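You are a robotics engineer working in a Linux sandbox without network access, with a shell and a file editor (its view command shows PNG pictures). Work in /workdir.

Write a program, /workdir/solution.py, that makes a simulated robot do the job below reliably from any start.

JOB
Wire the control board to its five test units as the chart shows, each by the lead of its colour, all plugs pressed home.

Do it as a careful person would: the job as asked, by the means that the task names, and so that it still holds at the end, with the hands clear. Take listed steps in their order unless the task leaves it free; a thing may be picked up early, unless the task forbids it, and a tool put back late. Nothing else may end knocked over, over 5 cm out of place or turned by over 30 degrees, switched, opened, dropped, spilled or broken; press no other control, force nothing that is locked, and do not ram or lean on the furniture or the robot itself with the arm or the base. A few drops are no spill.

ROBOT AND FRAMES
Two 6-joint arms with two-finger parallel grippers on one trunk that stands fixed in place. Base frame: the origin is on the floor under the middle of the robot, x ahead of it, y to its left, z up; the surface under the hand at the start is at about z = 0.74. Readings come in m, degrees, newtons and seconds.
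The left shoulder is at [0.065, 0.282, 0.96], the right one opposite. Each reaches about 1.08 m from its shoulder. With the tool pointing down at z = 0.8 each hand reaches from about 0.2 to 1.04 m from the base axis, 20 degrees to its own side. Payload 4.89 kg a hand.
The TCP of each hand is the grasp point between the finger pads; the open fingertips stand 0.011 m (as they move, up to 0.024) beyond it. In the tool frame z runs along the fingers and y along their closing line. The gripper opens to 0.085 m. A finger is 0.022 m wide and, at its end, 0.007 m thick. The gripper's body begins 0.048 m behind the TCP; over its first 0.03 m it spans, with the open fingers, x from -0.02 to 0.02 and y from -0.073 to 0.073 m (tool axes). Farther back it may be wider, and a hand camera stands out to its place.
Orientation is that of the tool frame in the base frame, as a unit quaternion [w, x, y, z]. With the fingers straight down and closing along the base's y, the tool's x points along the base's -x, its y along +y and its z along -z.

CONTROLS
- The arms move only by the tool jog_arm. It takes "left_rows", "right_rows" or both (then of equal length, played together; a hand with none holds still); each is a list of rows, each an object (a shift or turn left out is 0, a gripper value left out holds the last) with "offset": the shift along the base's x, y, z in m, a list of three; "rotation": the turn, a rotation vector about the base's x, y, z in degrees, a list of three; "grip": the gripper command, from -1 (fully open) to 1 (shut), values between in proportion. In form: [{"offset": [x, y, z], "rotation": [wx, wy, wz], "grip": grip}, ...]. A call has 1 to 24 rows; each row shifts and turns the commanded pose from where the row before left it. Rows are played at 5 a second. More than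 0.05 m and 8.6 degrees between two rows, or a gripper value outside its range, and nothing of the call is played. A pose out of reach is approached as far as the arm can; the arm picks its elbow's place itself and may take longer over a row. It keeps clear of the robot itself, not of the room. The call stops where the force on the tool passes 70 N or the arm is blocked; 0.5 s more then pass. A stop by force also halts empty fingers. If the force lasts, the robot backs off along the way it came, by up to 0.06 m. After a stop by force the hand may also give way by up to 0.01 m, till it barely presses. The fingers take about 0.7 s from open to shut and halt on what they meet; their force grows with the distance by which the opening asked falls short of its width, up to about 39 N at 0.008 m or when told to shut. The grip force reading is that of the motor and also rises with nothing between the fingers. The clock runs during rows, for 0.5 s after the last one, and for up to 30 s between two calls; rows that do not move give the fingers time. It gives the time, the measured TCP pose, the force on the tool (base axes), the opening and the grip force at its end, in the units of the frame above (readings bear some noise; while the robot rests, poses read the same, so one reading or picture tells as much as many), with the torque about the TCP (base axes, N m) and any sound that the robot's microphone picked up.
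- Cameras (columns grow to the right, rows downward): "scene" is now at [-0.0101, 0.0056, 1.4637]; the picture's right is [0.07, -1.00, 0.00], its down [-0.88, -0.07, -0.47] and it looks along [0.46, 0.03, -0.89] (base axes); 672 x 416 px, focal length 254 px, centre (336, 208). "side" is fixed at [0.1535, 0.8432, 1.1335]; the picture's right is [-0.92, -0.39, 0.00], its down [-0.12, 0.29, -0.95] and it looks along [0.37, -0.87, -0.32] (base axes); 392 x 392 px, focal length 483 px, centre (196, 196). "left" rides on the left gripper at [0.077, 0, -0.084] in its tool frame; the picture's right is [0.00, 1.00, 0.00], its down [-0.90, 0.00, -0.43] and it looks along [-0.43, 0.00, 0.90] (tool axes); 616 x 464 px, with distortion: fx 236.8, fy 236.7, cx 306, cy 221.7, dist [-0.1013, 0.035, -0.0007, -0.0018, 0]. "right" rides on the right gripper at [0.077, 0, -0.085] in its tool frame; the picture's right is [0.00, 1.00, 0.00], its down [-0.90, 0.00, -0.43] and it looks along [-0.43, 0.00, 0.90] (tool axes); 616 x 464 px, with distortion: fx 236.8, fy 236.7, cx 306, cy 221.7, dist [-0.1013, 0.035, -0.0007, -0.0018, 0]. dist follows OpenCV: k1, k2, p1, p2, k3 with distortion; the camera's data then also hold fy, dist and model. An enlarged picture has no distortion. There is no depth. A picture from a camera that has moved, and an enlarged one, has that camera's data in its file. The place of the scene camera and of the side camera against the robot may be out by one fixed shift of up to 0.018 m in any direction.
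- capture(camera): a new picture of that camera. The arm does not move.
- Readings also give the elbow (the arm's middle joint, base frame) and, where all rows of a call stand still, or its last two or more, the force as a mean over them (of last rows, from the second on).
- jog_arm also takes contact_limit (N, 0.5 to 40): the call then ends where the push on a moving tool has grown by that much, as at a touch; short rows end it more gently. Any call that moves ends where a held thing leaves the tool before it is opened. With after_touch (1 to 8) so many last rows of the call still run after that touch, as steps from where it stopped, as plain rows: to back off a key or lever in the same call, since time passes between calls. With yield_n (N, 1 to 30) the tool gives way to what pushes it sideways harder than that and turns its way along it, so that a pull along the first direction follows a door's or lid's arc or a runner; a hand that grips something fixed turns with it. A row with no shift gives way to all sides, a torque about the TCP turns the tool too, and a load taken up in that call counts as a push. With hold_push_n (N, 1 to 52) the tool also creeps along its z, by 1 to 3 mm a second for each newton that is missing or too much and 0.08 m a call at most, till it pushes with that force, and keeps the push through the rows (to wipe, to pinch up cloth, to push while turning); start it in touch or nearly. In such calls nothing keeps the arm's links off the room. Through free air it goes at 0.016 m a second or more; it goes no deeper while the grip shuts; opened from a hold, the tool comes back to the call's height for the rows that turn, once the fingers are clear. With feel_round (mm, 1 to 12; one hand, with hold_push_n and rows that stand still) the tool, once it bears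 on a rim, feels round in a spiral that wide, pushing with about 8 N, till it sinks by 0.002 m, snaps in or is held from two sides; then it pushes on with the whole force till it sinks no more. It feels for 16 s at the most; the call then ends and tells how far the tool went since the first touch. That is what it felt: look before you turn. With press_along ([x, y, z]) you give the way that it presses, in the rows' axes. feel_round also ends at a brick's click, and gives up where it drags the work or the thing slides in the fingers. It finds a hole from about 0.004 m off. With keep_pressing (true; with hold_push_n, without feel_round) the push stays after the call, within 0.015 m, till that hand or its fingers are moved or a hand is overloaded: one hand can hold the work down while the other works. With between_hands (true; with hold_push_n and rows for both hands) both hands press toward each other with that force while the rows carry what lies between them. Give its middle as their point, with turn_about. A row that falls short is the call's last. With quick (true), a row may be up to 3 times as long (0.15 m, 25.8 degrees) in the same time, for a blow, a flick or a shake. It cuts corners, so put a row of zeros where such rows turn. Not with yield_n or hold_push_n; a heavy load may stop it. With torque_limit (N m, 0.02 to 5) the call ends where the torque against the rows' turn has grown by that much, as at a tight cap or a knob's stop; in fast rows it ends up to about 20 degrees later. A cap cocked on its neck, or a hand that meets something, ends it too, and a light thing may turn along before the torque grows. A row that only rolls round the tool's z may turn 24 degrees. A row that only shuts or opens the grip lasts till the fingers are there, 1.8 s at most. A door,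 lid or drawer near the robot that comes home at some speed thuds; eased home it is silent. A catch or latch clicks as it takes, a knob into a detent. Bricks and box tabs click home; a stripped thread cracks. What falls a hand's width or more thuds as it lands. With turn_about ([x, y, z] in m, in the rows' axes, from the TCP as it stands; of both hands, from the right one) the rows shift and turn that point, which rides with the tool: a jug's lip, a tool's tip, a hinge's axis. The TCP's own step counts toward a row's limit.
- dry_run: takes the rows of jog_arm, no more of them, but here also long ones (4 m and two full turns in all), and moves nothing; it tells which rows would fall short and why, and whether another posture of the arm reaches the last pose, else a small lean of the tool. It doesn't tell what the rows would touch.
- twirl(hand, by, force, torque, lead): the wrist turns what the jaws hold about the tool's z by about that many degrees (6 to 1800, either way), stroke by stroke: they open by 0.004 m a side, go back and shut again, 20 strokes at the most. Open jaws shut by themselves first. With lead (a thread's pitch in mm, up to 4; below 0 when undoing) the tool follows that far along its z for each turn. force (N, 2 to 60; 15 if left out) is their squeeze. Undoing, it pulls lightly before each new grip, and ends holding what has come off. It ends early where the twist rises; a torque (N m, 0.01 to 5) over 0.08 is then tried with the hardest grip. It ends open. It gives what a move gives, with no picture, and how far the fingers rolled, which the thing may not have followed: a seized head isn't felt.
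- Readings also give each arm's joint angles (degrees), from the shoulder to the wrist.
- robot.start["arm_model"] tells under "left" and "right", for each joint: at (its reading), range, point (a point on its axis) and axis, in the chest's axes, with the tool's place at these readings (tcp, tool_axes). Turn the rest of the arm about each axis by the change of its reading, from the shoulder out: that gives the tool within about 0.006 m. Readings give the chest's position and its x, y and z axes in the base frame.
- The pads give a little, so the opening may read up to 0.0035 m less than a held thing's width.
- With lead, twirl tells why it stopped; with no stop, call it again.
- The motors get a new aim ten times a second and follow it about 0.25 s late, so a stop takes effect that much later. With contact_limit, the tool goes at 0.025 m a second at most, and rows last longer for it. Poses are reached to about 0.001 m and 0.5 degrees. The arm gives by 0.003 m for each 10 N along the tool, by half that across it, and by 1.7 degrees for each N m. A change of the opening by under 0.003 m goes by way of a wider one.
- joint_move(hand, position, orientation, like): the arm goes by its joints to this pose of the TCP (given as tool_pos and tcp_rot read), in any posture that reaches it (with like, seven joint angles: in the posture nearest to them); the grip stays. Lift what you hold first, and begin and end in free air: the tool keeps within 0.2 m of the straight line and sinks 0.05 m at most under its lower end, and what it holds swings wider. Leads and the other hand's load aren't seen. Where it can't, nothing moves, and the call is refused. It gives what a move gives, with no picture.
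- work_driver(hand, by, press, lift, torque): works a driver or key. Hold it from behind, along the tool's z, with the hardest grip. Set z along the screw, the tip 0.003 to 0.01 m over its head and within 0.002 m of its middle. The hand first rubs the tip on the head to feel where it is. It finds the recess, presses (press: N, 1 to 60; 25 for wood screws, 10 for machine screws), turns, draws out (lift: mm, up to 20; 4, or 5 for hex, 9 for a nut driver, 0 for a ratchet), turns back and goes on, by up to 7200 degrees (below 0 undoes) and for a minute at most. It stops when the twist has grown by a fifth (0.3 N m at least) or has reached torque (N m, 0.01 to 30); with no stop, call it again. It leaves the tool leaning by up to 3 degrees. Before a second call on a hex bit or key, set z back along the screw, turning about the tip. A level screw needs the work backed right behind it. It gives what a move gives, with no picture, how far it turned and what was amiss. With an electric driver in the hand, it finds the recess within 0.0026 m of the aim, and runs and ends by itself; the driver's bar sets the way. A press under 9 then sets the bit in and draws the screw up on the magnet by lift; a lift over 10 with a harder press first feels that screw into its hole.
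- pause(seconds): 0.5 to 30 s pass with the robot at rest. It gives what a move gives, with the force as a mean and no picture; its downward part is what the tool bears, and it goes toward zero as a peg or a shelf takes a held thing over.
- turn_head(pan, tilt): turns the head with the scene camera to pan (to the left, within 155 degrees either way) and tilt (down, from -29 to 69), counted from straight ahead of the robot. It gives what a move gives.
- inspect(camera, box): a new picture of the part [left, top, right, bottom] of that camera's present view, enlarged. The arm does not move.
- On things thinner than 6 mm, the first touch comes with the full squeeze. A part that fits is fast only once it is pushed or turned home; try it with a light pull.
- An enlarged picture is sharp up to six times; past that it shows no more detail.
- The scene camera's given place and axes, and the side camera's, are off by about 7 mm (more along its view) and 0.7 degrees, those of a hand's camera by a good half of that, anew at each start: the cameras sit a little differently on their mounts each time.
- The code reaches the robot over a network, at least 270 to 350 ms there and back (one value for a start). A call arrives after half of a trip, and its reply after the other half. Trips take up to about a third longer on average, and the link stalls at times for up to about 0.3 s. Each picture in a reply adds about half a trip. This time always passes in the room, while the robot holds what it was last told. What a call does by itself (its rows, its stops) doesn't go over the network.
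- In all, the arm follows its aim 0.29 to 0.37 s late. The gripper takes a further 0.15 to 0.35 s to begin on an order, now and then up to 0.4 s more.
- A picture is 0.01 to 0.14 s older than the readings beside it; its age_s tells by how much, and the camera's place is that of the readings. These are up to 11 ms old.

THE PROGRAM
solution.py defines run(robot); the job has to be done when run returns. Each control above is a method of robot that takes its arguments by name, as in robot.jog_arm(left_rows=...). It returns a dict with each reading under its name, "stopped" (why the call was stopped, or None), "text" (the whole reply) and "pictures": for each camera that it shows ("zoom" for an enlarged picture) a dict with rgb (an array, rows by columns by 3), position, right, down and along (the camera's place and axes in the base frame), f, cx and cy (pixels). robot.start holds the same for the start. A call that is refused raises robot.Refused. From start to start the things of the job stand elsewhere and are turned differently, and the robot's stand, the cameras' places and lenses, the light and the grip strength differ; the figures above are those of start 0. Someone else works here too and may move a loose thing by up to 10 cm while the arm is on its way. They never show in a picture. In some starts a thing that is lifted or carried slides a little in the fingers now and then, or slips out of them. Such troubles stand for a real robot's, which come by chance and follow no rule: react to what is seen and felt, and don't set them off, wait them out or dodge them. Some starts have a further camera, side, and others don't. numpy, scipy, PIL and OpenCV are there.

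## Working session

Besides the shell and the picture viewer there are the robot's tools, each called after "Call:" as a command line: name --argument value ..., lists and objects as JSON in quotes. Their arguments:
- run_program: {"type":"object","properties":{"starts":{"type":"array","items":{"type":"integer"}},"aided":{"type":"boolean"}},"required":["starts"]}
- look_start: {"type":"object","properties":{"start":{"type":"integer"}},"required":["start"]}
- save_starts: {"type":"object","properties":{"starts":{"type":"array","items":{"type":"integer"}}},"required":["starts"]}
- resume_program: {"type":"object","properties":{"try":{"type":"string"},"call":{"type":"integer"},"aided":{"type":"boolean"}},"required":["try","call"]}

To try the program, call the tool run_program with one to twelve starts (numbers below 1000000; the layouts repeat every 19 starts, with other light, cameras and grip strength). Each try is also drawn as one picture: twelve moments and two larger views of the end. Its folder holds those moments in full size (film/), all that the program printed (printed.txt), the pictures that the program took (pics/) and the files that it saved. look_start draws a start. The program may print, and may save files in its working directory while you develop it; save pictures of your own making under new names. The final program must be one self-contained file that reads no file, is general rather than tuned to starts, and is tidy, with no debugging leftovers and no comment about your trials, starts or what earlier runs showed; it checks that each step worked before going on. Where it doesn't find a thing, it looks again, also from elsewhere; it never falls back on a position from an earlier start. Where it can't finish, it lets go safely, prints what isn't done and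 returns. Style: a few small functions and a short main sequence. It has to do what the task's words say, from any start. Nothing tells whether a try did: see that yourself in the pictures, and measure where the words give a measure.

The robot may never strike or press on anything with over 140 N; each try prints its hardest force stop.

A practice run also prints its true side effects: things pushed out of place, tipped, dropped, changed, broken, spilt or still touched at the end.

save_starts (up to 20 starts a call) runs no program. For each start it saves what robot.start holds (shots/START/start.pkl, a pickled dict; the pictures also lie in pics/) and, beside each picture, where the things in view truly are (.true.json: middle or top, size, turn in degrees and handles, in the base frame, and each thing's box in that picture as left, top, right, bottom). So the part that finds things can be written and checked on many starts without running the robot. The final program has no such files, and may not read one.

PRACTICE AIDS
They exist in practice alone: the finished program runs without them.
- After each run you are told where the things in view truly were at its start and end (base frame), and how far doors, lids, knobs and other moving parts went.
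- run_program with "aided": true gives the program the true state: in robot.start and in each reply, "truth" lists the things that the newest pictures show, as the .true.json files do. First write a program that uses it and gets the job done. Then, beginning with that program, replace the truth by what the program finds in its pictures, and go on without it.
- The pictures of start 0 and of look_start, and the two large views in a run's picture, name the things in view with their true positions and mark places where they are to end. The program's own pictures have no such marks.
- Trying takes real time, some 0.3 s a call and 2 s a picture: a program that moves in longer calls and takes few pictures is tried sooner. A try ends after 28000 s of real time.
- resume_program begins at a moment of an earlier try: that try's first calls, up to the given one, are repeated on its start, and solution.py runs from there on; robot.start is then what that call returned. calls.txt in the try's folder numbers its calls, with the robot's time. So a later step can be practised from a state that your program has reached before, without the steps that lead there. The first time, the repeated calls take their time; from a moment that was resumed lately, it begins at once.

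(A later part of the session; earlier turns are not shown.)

```bash
cd /workdir; cat src/e_work.py src/dev.py
```

```text
# ---------------------------------------------------------------- finding loose plugs

def plug_spots(hand, bench, colour, station):
    """Where loose plugs of a colour may lie, those on the open bench first."""
    hand.rise(bench.table + 0.22)
    x, y = np.array([bench.row - 0.04, bench.middle]) + station
    hand.move((np.array([x, y, bench.table + 0.28]), tool_axes(0, -15)))
    spots = []
    for side in (-0.19, 0.19):
        centre = np.array([x - 0.1, y + side, bench.table + 0.01])
        view = hand.look(centre, 0.2)
        seated = [unit(bench.home(key).centre - view.place) for key in bench.seated(colour)]
        for spot in lumps(view, colour, centre, 0.3):
            raised = view.point(view.pixel(spot), bench.top + 0.01)
            spot = raised if bench.on_row(raised) else spot
            if spot[0] > bench.row - BENCH_DEPTH and abs(spot[1]) < 0.55 \
                    and all(np.linalg.norm(np.cross(spot - view.place, ray)) > 0.014 for ray in seated) \
                    and all(np.linalg.norm(spot - other) > 0.012 for other in spots):
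                spots.append(spot)
    return sorted(spots, key=lambda spot: abs(bench.row - 0.16 - spot[0]) + max(abs(spot[1] - bench.middle) - 0.36, 0))


def measure_plug(hand, bench, colour, spot):
    """The pose of the plug at about this spot, from two views; None if there is no plug."""
    for _ in range(2):
        stations = [np.r_[spot[:2] + shift, bench.table + 0.22] for shift in ([0.04, -0.07], [0.12, 0.07])]
        views = []
        for station in sorted(stations, key=lambda station: np.linalg.norm(station - hand.place)):
            hand.move((station, tool_axes(0, -10)))
            views.append(hand.look(spot, 0.05))
        sightings = [lumps(view, colour, spot, 0.07) for view in views]
        meetings = [meeting_point(views, pair) for pair in product(*sightings)]
        centres = [point for point, miss in meetings if miss < 0.004 and -0.004 < point[2] - bench.table < 0.12]
        spot = min(centres or [spot], key=lambda point: np.linalg.norm(point - spot))
        if all(view.sees(plan_grid(spot, 0.022, 0.022, 0.022)).all() for view in views):
            break
    plug = fit_plug(colour, views, spot)
    if plug.quality < 0.5 or any(np.linalg.norm(plug.centre - bench.home(key).centre) < 0.008 for key in bench.filled):
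        return None
    flat = plug.squared(Z)
    flat.centre[2] = bench.table + flat.width(Z) / 2
    level = np.all(np.abs(plug.axes - flat.axes)[2] < [0.13, 0.26, 0.26])
    return flat if level and abs(plug.centre[2] - flat.centre[2]) < 0.0035 else plug


def loose_plugs(hand, bench, colour, other_first):
    """The lead's loose plugs, one by one; looks from further places till all of them are found."""
    found, tried = [], []
    for station in ((0, 0), (-0.08, -0.2), (-0.08, 0.2), (0.14, 0)):
        spots = plug_spots(hand, bench, colour, station)[:4]
        if other_first and not bench.seated(colour):
            spots[:2] = spots[:2][::-1]
        for spot in spots:
            if any(np.linalg.norm(spot - other) < 0.008 for other in tried):
                continue
            tried.append(spot)
            plug = measure_plug(hand, bench, colour, spot)
            if plug and all(np.linalg.norm(plug.centre - other.centre) > 0.008 for other in found):
                found.append(plug)
                yield plug
                if len(found) == len(bench.empty(colour)):
                    return


# ---------------------------------------------------------------- handling plugs

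def pick_up(hand, bench, plug, grip):
    """Take a plug and lift it; gives its expected pose in the tool's frame."""
    hand.open_to(grip.opening(plug))
    hand.go(*way_down(bench, *grip.pose(plug)))
    plug = fit_again(hand.look(plug.centre, 0.03), plug)
    place, axes = grip.pose(plug)
    if plug.quality < 0.2 or bench.room(hand, place, axes, grip.opening(plug)) < -0.008:
        raise Trouble("the plug has moved")
    hand.creep(place + 0.012 * Z, axes)
    if hand.creep(place, axes) > grip.depth + 0.003:
        raise Trouble("something is in the fingers' way")
    held = grip.held(plug)
    held.centre += (place - hand.place) @ axes * [1, 0, 1]
    hand.shut()
    hand.rise(bench.table + 0.12)
    if hand.gap < 0.003:
        hand.open_to(0.03)
        raise Trouble("the fingers missed the plug")
    return held


def draw_clear(hand, bench, colour, spread):
    """Lift the lead off its neighbours and let its other plug down on the open bench."""
    x, y = bench.row - 0.2, bench.sockets[colour, "port"][1] - 0.08 + spread * RANDOM.uniform(-0.02, 0.06)
    axes = tool_axes(spread * RANDOM.uniform(-20, 20), -15)
    hand.move(*[(bench.table * Z + place, axes) for place in ((x, hand.place[1], 0.33), (x, y, 0.33), (x, y, 0.15))])


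def measure_held(hand, expected):
    """The pose that the plug really has between the pads."""
    if abs(hand.gap - 0.0145) > 0.0028:
        raise Trouble("the plug is not square between the pads")
    outside = expected.carried(hand.place, hand.axes)
    view, closing = hand.look(outside.centre, 0.032), hand.axes[:, 1]
    rolled = Plug(outside.colour, outside.centre, outside.axes @ turn(X, 90))
    fits = [fit_held_plug(view, guess, closing) for guess in (outside, rolled)]
    plug = max(fits, key=lambda fit: fit.quality - 100 * abs(fit.width(closing) - hand.gap) + 0.08 * (fit is fits[0]))
    if plug.quality < 0:
        raise Trouble("the plug is not seen between the pads")
    held = plug.seen_from(hand.place, hand.axes)
    held.centre[1] = 0
    return held


def press_firmly(hand):
    """Press the held plug to the bottom of its socket and ease off again."""
    for push in (26, 2):
        hand.play([{}] * 5, hold_push_n=push, press_along=[0, 0, -1])


def press_home(hand, held):
    """Feel for the socket, too gently to snap in over a cord; after the snap set the plug upright and press."""
    upright = hand.axes
    hand.play([{}] * 5, hold_push_n=16, feel_round=6, press_along=[0, 0, -1])
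    if not hand.heard("snap"):
        return False
    hand.move((hand.place + (hand.axes - upright) @ held.tip, upright))
    press_firmly(hand)
    return True


def sweep_mouth(hand, place, axes):
    """Push cords off a socket's mouth with the plug's tip."""
    ahead = unit(axes[:, 2] * [1, 1, 0])
    hand.move((place - 0.018 * ahead + 0.006 * Z, axes), contact_limit=3)
    low = np.r_[place[:2], np.clip(hand.place[2] + 0.001, place[2] + 0.009, place[2] + 0.012)]
    hand.move((low - 0.018 * ahead, axes), (low + 0.004 * ahead, axes), contact_limit=9)


def let_go(hand):
    """Open a little and back out along the fingers, clear of the cords."""
    hand.open_to(hand.gap + 0.009)
    hand.move((hand.place - 0.16 * hand.axes[:, 2], hand.axes))


def plug_in(hand, bench, held):
    """Seat the held plug. It is measured before each try; later tries aim off along the camera's line of sight."""
    target = seating(hand, bench, held, -0.002)
    for off in (0, 0.003, -0.003):
        if target:
            hand.go(way_in(bench, *target[1:])[0])
            held = measure_held(hand, held)
            target = seating(hand, bench, held) or seating(hand, bench, held, -0.005)
        if not target:
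            raise Trouble("the plug cannot be seated as it is held")
        key, place, axes = target
        place = place - off * unit(axes[:, 2] * [1, 1, 0])
        hand.go(*way_in(bench, place, axes)[1:])
        if off:
            sweep_mouth(hand, place, axes)
        hand.creep(place + 0.012 * Z, axes)
        if press_home(hand, held):
            bench.filled.add(key)
            return let_go(hand)
        hand.go((hand.place + 0.02 * Z, axes), way_in(bench, place, axes)[1])
    raise Trouble("the plug did not go in")


def lay_down(hand, bench, held):
    """Put the held plug on the open bench, pointing away from its seated fellow."""
    anchors = [bench.sockets[key][1] for key in bench.seated(held.colour)] or [bench.middle - 0.2]
    side = 1 if anchors[0] < bench.middle - 0.1 else -1
    spot = np.array([bench.row - 0.18, anchors[0] + 0.09 * side, bench.table + 0.075])
    spot[:2] += RANDOM.uniform(-0.015, 0.015, 2)
    axes = tool_axes(-30 * side, np.clip(-np.degrees(np.arcsin(held.axes[2, 0])), -50, 0))
    hand.rise(bench.table + 0.145)
    hand.move((spot + 0.07 * Z, axes), (spot, axes))
    hand.move((spot - 0.047 * Z, axes), contact_limit=5)
    hand.open_to(0.04)


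def hand_across(hands, bench, key):
    """The hand with more room in front of a socket: that of the other side."""
    return min(hands, key=lambda hand: hand.side * (bench.sockets[key][1] - 0.1))


def take_seated(hand, bench, key):
    """Close the fingers on a seated plug; gives its pose in the tool's frame, or None if the socket is empty."""
    plug = bench.home(key)
    hand.open_to(plug.width(Y) + 0.009)
    for slant, lift in ((35, 0.005), (48, 0.001), (24, 0.005)):
        place, axes = Grip(180, 0, slant, 0.008).pose(plug)
        place = place + lift * Z
        hand.rise(bench.table + 0.2)
        hand.go((np.array([bench.row - 0.13, place[1], bench.table + 0.2]), axes), (place - 0.05 * X + 0.02 * Z, axes))
        if hand.creep(place, axes) < 0.004 and hand.load < 4.5:
            hand.shut()
            return plug.seen_from(place, axes) if hand.gap > 0.009 else None
        hand.move((hand.place - 0.16 * axes[:, 2], axes))
    raise Trouble("the seated plug is out of reach")


def unplug(hand, bench, key):
    """Pull a seated plug out again, to start its lead afresh."""
    held = take_seated(hand, bench, key)
    bench.filled.discard(key)
    if held is None:
        let_go(hand)
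        raise Trouble("the plug had come out")
    hand.move((hand.place + 0.025 * Z, hand.axes), (hand.place - 0.09 * X + 0.09 * Z, hand.axes))
    return held


def take_plug(hands, bench, colour, failures):
    """Take a plug of this lead, at best so that it can be seated at once; gives the hand and what it holds."""
    spread, awkward, seated = 1.5 * min(failures, 2), [], bench.seated(colour)
    if seated and bench.sockets[colour, "unit"][1] < bench.middle:
        hands = hands[::-1]
    if not seated or failures % 4 < 3:
        for plug in loose_plugs(hands[0], bench, colour, other_first=failures % 2):
            for hand in hands:
                grip = grip_to_seat(hand, bench, plug, spread)
                if grip:
                    return hand, pick_up(hand, bench, plug, grip)
            awkward.append(plug)
    if (colour, "unit") not in seated:
        for plug, hand in product(awkward, hands):
            grip = grip_to_move(hand, bench, plug, spread)
            if grip:
                return hand, pick_up(hand, bench, plug, grip)
    if not seated:
        raise Trouble("no plug was found that can be taken")
    hand = hand_across(hands, bench, seated[0])
    return hand, unplug(hand, bench, seated[0])


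def connect_lead(hands, bench, colour):
    """Seat the lead's loose plugs; one that will not go in is laid down and taken anew."""
    failures = 0
    while bench.empty(colour) and failures < 9:
        hand, seated = None, bench.seated(colour)
        try:
            hand, held = take_plug(hands, bench, colour, failures)
            if not bench.seated(colour):
                failures += len(seated)
                draw_clear(hand, bench, colour, min(3 * failures, 3))
            plug_in(hand, bench, held)
        except Trouble as trouble:
            failures += 1
            print(f"{colour} lead: {trouble}")
            if hand and hand.gap > 0.003:
                lay_down(hand, bench, held)


# ---------------------------------------------------------------- checking the result

def standing_out(hand, bench, key):
    """How far a seated plug stands out, from three sides if in doubt; not a number if it cannot be made out."""
    home, heights = bench.home(key), []
    for yaw in (0, 25, -25):
        place, axes = home.centre + turn(Z, yaw) @ [-0.13, 0, 0.065], tool_axes(yaw, 5)
        hand.rise(bench.table + 0.2)
        hand.move((place + 0.09 * Z, axes), (place, axes))
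        plug = fit_seated_plug(hand.look(home.centre, 0.03), home)
        if plug.quality > 0.1:
            heights.append(plug.tip[2] - home.tip[2])
            if heights[0] < PROUD:
                break
    return np.median(heights) if heights else np.nan


def doubtful_plugs(hands, bench, pressed):
    """The sockets whose plugs do not look home; those pressed a second time must be seen to stand well out."""
    doubtful = []
    for hand in hands:
        hand.open_to(0.04)
        keys = [key for key in bench.filled if hand.side * (bench.sockets[key][1] - bench.middle) > 0]
        for key in sorted(keys, key=lambda key: bench.sockets[key][1]):
            height = standing_out(hand, bench, key)
            if height > 2 * PROUD or not (height < PROUD or key in pressed):
                doubtful.append(key)
    return doubtful


def press_again(hands, bench, key):
    """Feel for a plug in its socket and press it home; tells whether that was done."""
    hand = hand_across(hands, bench, key)
    try:
        if take_seated(hand, bench, key):
            press_firmly(hand)
        else:
            bench.filled.discard(key)
        let_go(hand)
        return key in bench.filled
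    except Trouble as trouble:
        print(f"{key[0]} lead: {trouble}")
        return False


def wire_up(hands, bench):
    """Connect the leads and mend what a look at the plugs shows; gives the sockets that are still not right."""
    doubtful, pressed = [], set()
    for _ in range(4):
        for key in doubtful:
            if press_again(hands, bench, key):
                pressed.add(key)
        for colour in ORDER:
            connect_lead(hands, bench, colour)
        doubtful = doubtful_plugs(hands, bench, pressed)
        if not doubtful and len(bench.filled) == len(bench.sockets):
            break
    return [key for key in bench.sockets if key in doubtful or key not in bench.filled]


def run(robot):
    hands = left, right = Hand(robot, "left"), Hand(robot, "right")
    left.other, right.other = right, left
    try:
        amiss = [" ".join(key) for key in wire_up(hands, Bench(survey(left, right)))]
        print("Not pressed home: " + ", ".join(amiss) if amiss else "All five leads are plugged in.")
    except Trouble as trouble:
        print(f"The wiring is not finished: {trouble}.")
    for hand in hands:
        with suppress(Trouble):
            hand.open_to(0.04)
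            hand.park()
# ---- development only
import pickle, sys, builtins
np.set_printoptions(precision=4, suppress=True, linewidth=200)
LOG = []
import time
CAP, WALL, T0 = 900, 3300, time.time()
class Cap(BaseException): pass
TAG = ['']
DETAIL = open('detail.txt', 'w', buffering=1)
def note(*a):
    builtins.print(*a, file=DETAIL)
class Spy:
    def __init__(s, robot):
        s.robot = robot; s.start = robot.start; s.Refused = robot.Refused; s.last = robot.start; s.truth = None; s.n = 0; s.hands = {}
    def __getattr__(s, name):
        f = getattr(s.robot, name)
        def call(**k):
            if s.n > CAP or time.time() - T0 > WALL: raise Cap(f'CAP {s.n} {time.time() - T0:.0f}s')
            r = f(**k); s.n += 1
            H = 'right' if 'right_rows' in k or k.get('camera') == 'right' else 'left'
            if 'left_tool_pos' in r:
                s.last = r
                known = ('time_s', 'left_', 'right_', 'chest', 'head pan', 'left joints', 'right joints')
                extra = [l for l in r['text'].split('\n') if l and not l.startswith(known)]
                note(f"  #{s.n} t={r['time_s']} {H[0].upper()}", len(k.get(H + '_rows', [])), {a: b for a, b in k.items() if 'rows' not in a} or '', r[H + '_tool_pos'],
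                     tool_angles(Rotation.from_quat(np.roll(r[H + '_tcp_rot'], -1)).as_matrix()).round(0), 'F', r[H + '_force'], 'gap', r[H + '_finger_gap'], r['stopped'] or '', *extra)
            if name == 'dry_run' and 'would fall short' in r['text']:
                note(f"  #{s.n} dry", r['text'][:200])
            if name == 'inspect':
                p = dict(r['pictures']['zoom']); p['rgb'] = cv2.imencode('.png', p['rgb'])[1]
                s.truth = r.get('truth'); h = s.hands[H]
                LOG.append(dict(tag=TAG[0], cam=k['camera'], pic=p, n=s.n, truth=s.truth, err=h.camera_error, white=h.white,
                                r={a.replace(H, 'left'): b for a, b in s.last.items() if a.startswith(H + '_') or a == 'time_s'}))
                with open('log.pkl', 'ab') as o: pickle.dump(LOG[-1], o)
                note(f"  #{s.n} pic {len(LOG) - 1} {TAG[0]}")
            return r
        return call

import builtins, time, traceback
EVENTS = []
def print(*a, file=None):
    if file is None: EVENTS.append(' '.join(map(str, a))); file = DETAIL; a = ('>>>',) + a
    builtins.print(*a, file=file)
SPY = []
def _angs(p):
    y, pi, r = Rotation.from_matrix(p.axes).as_euler('ZYX', degrees=True); return np.array([y, pi, (r + 90) % 180 - 90]).round(0)
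def _err(p):
    T = [t for t in (SPY[0].truth or []) if t['name'] == p.colour + ' plug']
    if not T: return ''
    t = min(T, key=lambda t: np.linalg.norm(t['centre'] - p.centre))
    tilt = np.degrees(np.arccos(abs(p.axes[2, 0])))
    return f"ERR {((p.centre - t['centre']) * 1e3).round(1)} dtilt {tilt - t['tilt']:.0f}"
def _show(v):
    if isinstance(v, Plug): return f"{v.colour}{v.centre.round(4)}{_angs(v)} q{v.quality:.2f}"
    if isinstance(v, Grip): return f"Grip({v.face},{v.skew},{v.slant},{v.depth})"
    if isinstance(v, (tuple, list)): return '(' + ', '.join(_show(x) for x in v) + ')'
    if isinstance(v, np.ndarray): return str(v.round(4).tolist() if v.ndim > 1 else v.round(4)) if v.shape != (3, 3) else 'axes' + str(tool_angles(v).round(0))
    if isinstance(v, Hand): return v.name
    if isinstance(v, (Bench, View)): return ''
    return str(v)
def _wrap(name, tag=True):
    f = globals()[name]
    def g(*a, **k):
        old = TAG[0]
        col = [x if isinstance(x, str) else x.colour for x in a if isinstance(x, (str, Plug))]
        if tag: TAG[0] = name + ' ' + ''.join(col[:1]); note(name, *[_show(x) for x in a], k or '')
        t0 = time.process_time()
        try: r = f(*a, **k)
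        finally: TAG[0] = old
        note('=', name, _show(r), _err(r) if isinstance(r, Plug) and r.centre[2] > 0.5 else '', f'cpu {time.process_time() - t0:.1f}')
        with open('res.pkl', 'ab') as o:
            pickle.dump((name, len(LOG), [vars(x) if isinstance(x, (Plug, Grip)) else x for x in (*a, r) if not isinstance(x, (Hand, Bench, View, list, tuple))]), o)
        return r
    globals()[name] = g
for _n in 'press_firmly doubtful_plugs standing_out plug_spots measure_plug grip_to_seat grip_to_move pick_up draw_clear measure_held sweep_mouth press_home let_go lay_down take_seated unplug press_again'.split(): _wrap(_n)
for _n in 'fit_plug fit_again fit_held_plug fit_seated_plug adjust'.split(): _wrap(_n, False)
_run, _init, _binit = run, Hand.__init__, Bench.__init__
def _hinit(s, robot, name):
    _init(s, robot, name); SPY[0].hands[name] = s
def _bi(s, wiring):
    _binit(s, wiring); pickle.dump((wiring, SPY[0].hands['left'].white), open('wiring.pkl', 'wb'))
Hand.__init__ = _hinit; Bench.__init__ = _bi
def run(robot):
    SPY.append(Spy(robot))
    try: _run(SPY[0])
    except Cap as e: EVENTS.append(str(e))
    except Exception: EVENTS.append(traceback.format_exc()[-600:])
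    builtins.print(f"t={SPY[0].last['time_s']} calls={SPY[0].n} wall={time.time() - T0:.0f}", '; '.join(e.replace(' lead: the', ':')[-300:] for e in dict.fromkeys(EVENTS))[:600])
```

```bash
cd /workdir; cat t31.py; echo ----; cat t30.py; echo ----; cat tr.py; echo ---; cat d.sh; echo ---; cat ev.py; echo ---; cat dv.py; ls shots | head -40; ls v | head -50
```

```text
exec(open('off.py').read())
import glob
ims=[];labs=[]
for run in ['019_start0','019_start1','020_start21','020_start22','019_start4','020_start24','020_start25','019_start7','020_start27','020_start28','020_start29','020_start31','020_start32','020_start33','019_start15','019_start16','020_start36','019_start18']:
    L=load('runs/'+run); W=pickle.load(open(f'runs/{run}/wiring.pkl','rb'))[0]; B=Bench(W)
    i=next(i for i,l in enumerate(L) if l['tag'].startswith('plug_spots'))
    vs=[view(L[k],1) for k in (i,i+1)]
    g=plan_grid(np.array([B.row-0.15,B.middle+0.02,0.744]),0.13,0.42,0.0009)
    a,b=[v.sample(g) for v in vs]; m=(g[...,1]>B.middle)[...,None]
    ims.append(np.clip(np.where(m,b,a)*170,0,255).astype(np.uint8)); labs.append(run)
rows=[np.hstack(ims[k:k+2]) for k in range(0,18,2)]
for im,l in zip(ims,labs): pass
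cv2.imwrite('v/s.png',np.vstack(rows[:5])[...,::-1]); cv2.imwrite('v/s2.png',np.vstack(rows[5:])[...,::-1])
----
exec(open('off.py').read())
import glob,re
for run in sorted(glob.glob('runs/019_start*')+glob.glob('runs/020_start*')+glob.glob('runs/013_start*')):
    name=run[5:]
    try: W=pickle.load(open(run+'/wiring.pkl','rb'))[0]
    except Exception: continue
    L=load(run); R=results(name); row=np.mean([s[0] for p in W.values() for s in p]); out=[]
    for k,r in enumerate(R):
        if r[0]=='draw_clear' and r[1]<len(L):
            col=r[2][0]; py=W[col][0][1]
            def free(l):
                T=[t for t in l['truth'] or [] if t['name']==col+' plug']
                T=[t for t in T if t['centre'][2]<0.78 ]
                return T[0] if T else None
            a=free(L[r[1]]); j=next((j for j in range(r[1],len(L)) if L[j]['tag'].startswith('plug_spots')),None)
            b=(free(L[j]) or free(L[j+1])) if j and j+1<len(L) else None
            f=lambda t:'?' if not t else f"{(t['centre'][0]-row)*1e3:.0f},{(t['centre'][1]-py)*1e3:.0f}"+('!' if t['centre'][2]<0.74 else '')
            out.append(f"{col[:2]}{'*' if r[2][1] else ''} {f(a)}>{f(b)}")
    print(name[:3],name[9:],' | '.join(out[:9]))
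----
import sys,numpy as np
from dv import load
run,col=sys.argv[1:3]; a=int(sys.argv[3]) if len(sys.argv)>3 else 0; b=int(sys.argv[4]) if len(sys.argv)>4 else 10**6
L=load('runs/'+run); last=None
for i,l in enumerate(L):
    if not a<=i<=b: continue
    T=[t for t in l['truth'] or [] if t['name'].startswith(col)]
    s=' '.join(f"{t['name'].split()[1][0]}{t['centre']}"+(f"t{t['tilt']}" if 'tilt' in t else '') for t in T)
    if s!=last and s: print(i,'#%d'%l['n'],l['tag'],s)
    last=s
---
#!/bin/bash
# d.sh RUN from to : condensed detail between call numbers
python3 - "$@" <<'P'
import sys,re
run,a,b=sys.argv[1],int(sys.argv[2]),int(sys.argv[3]); n=0
for l in open(f'runs/{run}/detail.txt'):
    m=re.match(r'  #(\d+) ',l)
    if m: n=int(m[1])
    if not a<=n<=b or re.match(r'= \w+ None',l): continue
    l=l.rstrip().replace('contact_limit','cl').replace(", 'press_along': [0, 0, -1]",'').replace('hold_push_n','push').replace("'",'')
    l=re.sub(r' t=[\d.]+| cpu [\d.]+|stops so far.*? N|; the commanded pose is now the measured one','',l)
    l=re.sub(r'(stopped in row.*?)stopped in row.*?(heard|$)',r'\1\2',l); l=re.sub(r'(?<!\d)0\.(?=\d)','.',l); l=re.sub(r' +',' ',l).replace('. ',' ').replace('.]',']')
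    print(l[:int(sys.argv[4]) if len(sys.argv)>4 else 230])
P
---
import sys,re
# condensed event list: python3 ev.py RUN [from to]
run=sys.argv[1]; a=int(sys.argv[2]) if len(sys.argv)>2 else 0; b=int(sys.argv[3]) if len(sys.argv)>3 else 10**9
n=0; out=[]; pic=0; t=0
for l in open(f'runs/{run}/detail.txt'):
    raw=l=l.rstrip()
    m=re.match(r'  #(\d+) (.*)',l)
    if m:
        n=int(m[1]); r=m[2]
        if r.startswith('pic'): pic=int(r.split()[1])
        if not a<=n<=b: continue
        h=re.search(r'heard: (.*?)( stopped| hardest|$)',r)
        if h and h[1]!='snap': out.append(f'<{h[1]}#{n}>')
        if 'stopped in' in r and 'feel_round' not in r and 'contact_limit' not in r: out.append(f'<STOP#{n} {r[r.index("stopped in"):][:90]}>')
        continue
    if not a<=n<=b: continue
    l=re.sub(r' cpu [\d.]+','',l); l=re.sub(r'(\d\.\d{3})\d',r'\1',l); l=re.sub(r'(?<!\d)0\.(?=\d)','.',l); l=re.sub(r' +',' ',l).replace('[ ','[').replace('. ',' ').replace('.]',']')
    if l.startswith('= plug_spots'): out.append(f'\n#{n}')
    elif l.startswith('= fit_plug'):
        q=float(re.search(r' q(-?[\d.]+)',l)[1]); e=re.search(r'ERR \[(.*?)\]',l); e=max(abs(float(x)) for x in e[1].split()) if e else 99
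        out.append('x' if q<0.55 and e>12 else f'| p{pic}'+l[10:l.index(' q')]+f' q{q} e{e:.0f}')
    elif l.startswith('= grip_to'): out.append(l[10]+':'+re.sub(r'Grip| |\(|\)','',l[14:]))
    elif l.startswith('pick_up right'): out.append('R')
    elif l.startswith('= fit_again'): out.append(f'| ag{pic}'+re.sub(r' ERR.*','',l[l.index(' q'):]))
    elif l.startswith('= fit_held'): out.append(f'h{pic}'+l[l.index(' q'):].replace(' ERR ','').replace(' dtilt ','t') if not out[-1].startswith(f'h{pic} ') else 'alt'+l[l.index(' q'):].split()[0][1:])
    elif l.startswith('= press_home'): out.append('in:'+l.split()[2])
    elif l.startswith('= doubtful'): out.append(l[16:])
    elif l.startswith('= standing'): out.append('%.1f'%(1e3*float(raw[14:raw.index('cpu')])))
    elif l.startswith(('>>>','lay_down','unplug','press_again','take_seated','sweep')): out.append('>>'+l.split(': ')[-1][:34] if l[0]=='>' else l.split()[0].upper())
print(' '.join(out))
---
import pickle, cv2, numpy as np, sys
from sheet import sheet
def load(run):
    L=[]
    with open(run+'/log.pkl','rb') as f:
        while True:
            try: l=pickle.load(f)
            except EOFError: break
            L.append(l)
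    return L
def pic(l):
    p=dict(l['pic']); p['rgb']=cv2.imdecode(p['rgb'],1); return p
if __name__=='__main__':
    L=load('runs/'+sys.argv[1]); q=sys.argv[2]
    idx=eval(q) if q[0] in '[r(' and q[-1] in '])' else [i for i,l in enumerate(L) if any(l['tag'].startswith(k) for k in q.split(','))]
    idx=[i for i in idx if i<len(L)]
    cols=int(sys.argv[3]) if len(sys.argv)>3 else 4; w=int(sys.argv[4]) if len(sys.argv)>4 else 460
    sheet([pic(L[i])['rgb'] for i in idx],cols,'v/s.png',w=w,h=w*3//4,labels=[f"{i} {L[i]['tag']}" for i in idx]); print(len(L),idx)
0
1
10
11
12
13
14
15
16
17
18
2
3
4
5
6
7
8
9
m0.png
m12.png
m18.png
m6.png
s.png
s1.png
s2.png
```

```bash
cd /workdir; python3 t31.py; python3 t30.py | cut -c1-250
```

```text
013 10 re -177,-135>-136,-117 | br -80,-90>-78,-88 | wh* -60,-116>-40,-112 | wh* -98,-170>-89,-189 | ye -116,-32>-112,-22 | bl -69,-224>-57,-222 | bl* -165,-76>-161,-94
013 12 re -76,-127>-191,-118 | re* -194,-72>-192,-70 | br -199,-94>-200,-108 | br* -137,-72>-125,-79 | wh -117,-113>-122,-103 | ye -47,-143>-208,-162 | ye* -148,114>-124,103 | bl -54,-131>-51,-123 | bl* -231,92>-213,73
013 13 re -202,-195>-202,-195 | re* -203,-30>-197,-43 | br -54,-147>-210,-201 | br* -66,-122>-62,-114 | br* -183,-62>-168,-61 | wh -128,46>-112,56 | ye -148,-71>-147,-70 | bl -188,-14>-120,-12 | bl* -146,-17>-141,-16
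013 14 re -178,-157>-168,-165 | br -73,-63>-81,-80 | wh -209,5>-209,5 | ye -158,-49>-109,-49 | bl -223,-165>-194,-161
013 8 re -158,-193>-144,-198 | br -74,-69>-71,-69 | wh -105,71>-89,80 | ye -207,-81>-207,-78 | bl -167,-9>-166,-8
013 9 re -212,-55>-159,-49 | br -124,-156>-94,-148 | wh -126,39>-117,46 | ye -114,-103>-112,-102 | bl -126,-23>-147,-9
019 0 re -204,-38>-204,-38 | br -64,-87>-64,-83 | wh -141,1>-139,3 | ye -155,-51>-141,-45 | bl -165,-201>-152,-201
019 1 re -172,-174>-190,-175 | re* -179,-162>-167,-171 | br -80,-105>-80,-105 | wh -101,-1>-101,-1 | wh* -232,-45>-224,-24 | ye -108,12>-99,20 | bl -168,12>-158,9
019 15 re -159,-184>-143,-188 | br -71,-102>-77,-109 | wh -125,-24>-125,-24 | ye -126,-29>-100,-38 | bl -170,1>-154,-4
019 16 re -164,-182>-153,-190 | br -76,-90>-73,-87 | wh -122,4>-120,5 | ye -89,9>-89,12 | bl -172,3>-155,-5
019 17 re -156,-158>-156,-158 | br -77,-108>-77,-108 | wh -147,-5>-143,-5 | wh* -211,-75>-228,-63 | ye -131,-129>-119,-111 | ye* -191,-69>-190,-74 | bl -205,-42>-188,-15
019 18 re -175,-164>-164,-172 | br -76,-111>-79,-111 | wh -151,43>-141,54 | ye -162,-143>-142,-142 | bl -164,32>-164,34
019 2 re -181,-129>-137,-115 | br -81,-93>-70,-97 | wh -223,-61>-202,-47 | wh* -201,-99>-200,-96 | wh* -79,164>-79,156 | ye -116,24>-111,28 | bl -155,23>-154,23 | wh* -189,-55>-191,-53 | wh* -59,4>-58,13
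019 3 re -184,-153>-159,-128 | br -64,-104>-55,-63 | br* -92,-23>-76,-31 | br* -157,-82>-158,-81 | wh -145,50>-145,50 | wh* -194,-99>-194,-99 | wh* -220,-82>-220,-74 | ye -111,-72>-106,-62 | bl -136,-110>-119,-102
019 4 re -179,-151>-170,-162 | br -70,-68>-60,-51 | wh -106,15>-106,15 | ye -172,-179>-185,-170 | bl -35,-263>-42,-241 | bl* -109,-15>-106,-19
019 5 re -106,-197>-106,-197 | br -64,-127>-189,-194 | br* -185,-92>-184,-84 | wh -45,-147>-64,-92 | wh* -80,-80>-71,-82 | ye -157,-118>-149,-93 | bl -179,-3>-115,17
019 6 re -163,-186>-148,-191 | br -73,-85>-73,-85 | wh -155,-150>-88,-72 | ye -95,6>-96,9 | ye* -149,-41>-146,-39 | ye* -129,157>-91,98 | bl -170,26>-154,33 | ye* -217,-98>-203,-92 | ye* -129,-40>-163,7
019 7 re -175,-174>-165,-182 | br -67,-95>-60,-87 | wh -129,28>-119,37 | ye -210,-70>-212,-51 | bl -233,-105>-226,-101
020 21 re -173,-133>-132,-117 | br -75,-74>-69,-76 | wh -181,29>-181,29 | ye -160,-56>-155,-50 | bl -247,-73>-207,-65
020 22 re -150,-178>-154,-164 | br -71,-105>-66,-72 | wh -137,39>-137,39 | ye -149,-159>-130,-158 | bl -130,-188>-130,-184
020 24 re -122,-141>-121,-143 | br -121,-176>-97,-110 | wh -59,-6>-65,12 | ye -107,1>-107,3 | bl -266,-20!>-289,10! | bl* -264,30!>-295,33! | bl* -264,-29!>-285,4! | bl* -262,63!>-291,65! | bl* -260,86!>-291,65!
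020 25 re -162,-192>-147,-197 | br -73,-87>-70,-77 | wh -169,-107>-100,-60 | ye -96,11>-96,13 | bl -184,-168>-171,-174
020 27 re -158,-196>-143,-200 | br -69,-69>-76,-46 | wh -161,-101>-109,-74 | ye -181,-86>-181,-86 | bl -281,-97!>-225,-163!
020 28 re -214,-52>-213,-45 | br -69,-135>-62,-84 | br* -167,-49>-168,-49 | wh -124,30>-116,36 | ye -208,-127>-217,-133 | bl -140,-108>-135,-103
020 29 re -178,-134>-132,-117 | br -82,-92>-77,-95 | wh -150,-57>-85,-37 | wh* -156,-119>-145,-102 | ye -153,52>-143,63 | bl -295,-130!>-285,-116! | bl* -297,31!>-285,4! | bl* -297,12!>-285,-6! | bl* -299,-44!>-291,-29!
020 31 re -96,-135>-74,-91 | re* -69,-23>-71,-23 | br -46,-44>-48,-46 | br* -98,-23>-62,-28 | br* -98,-28>-66,-26 | br* -101,-20>-103,-42
020 32 re -201,-201>-201,-201 | br -84,-164>-84,-164 | br* -90,-146>-88,-141 | wh -141,18>-136,17 | ye -199,283>-199,283 | ye* -257,-175>-215,-180 | bl -184,-2>-147,23
020 33 re -187,-151>-176,-159 | br -74,-62>-73,-62 | wh -148,-9>-148,-9 | ye -160,-54>-110,-49 | bl -294,-167!>-284,-131! | bl* -295,-45!>-293,-31! | bl* -303,21!>-285,-2! | bl* -302,-7!>-295,-18! | bl* -302,-20!>-295,-18!
020 36 re -153,-148>-153,-148 | br -77,-108>-77,-108 | wh -143,-38>-101,-27 | ye -219,-89>-221,-88 | ye* -203,183>-126,143 | bl -204,-35>-189,-8
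```

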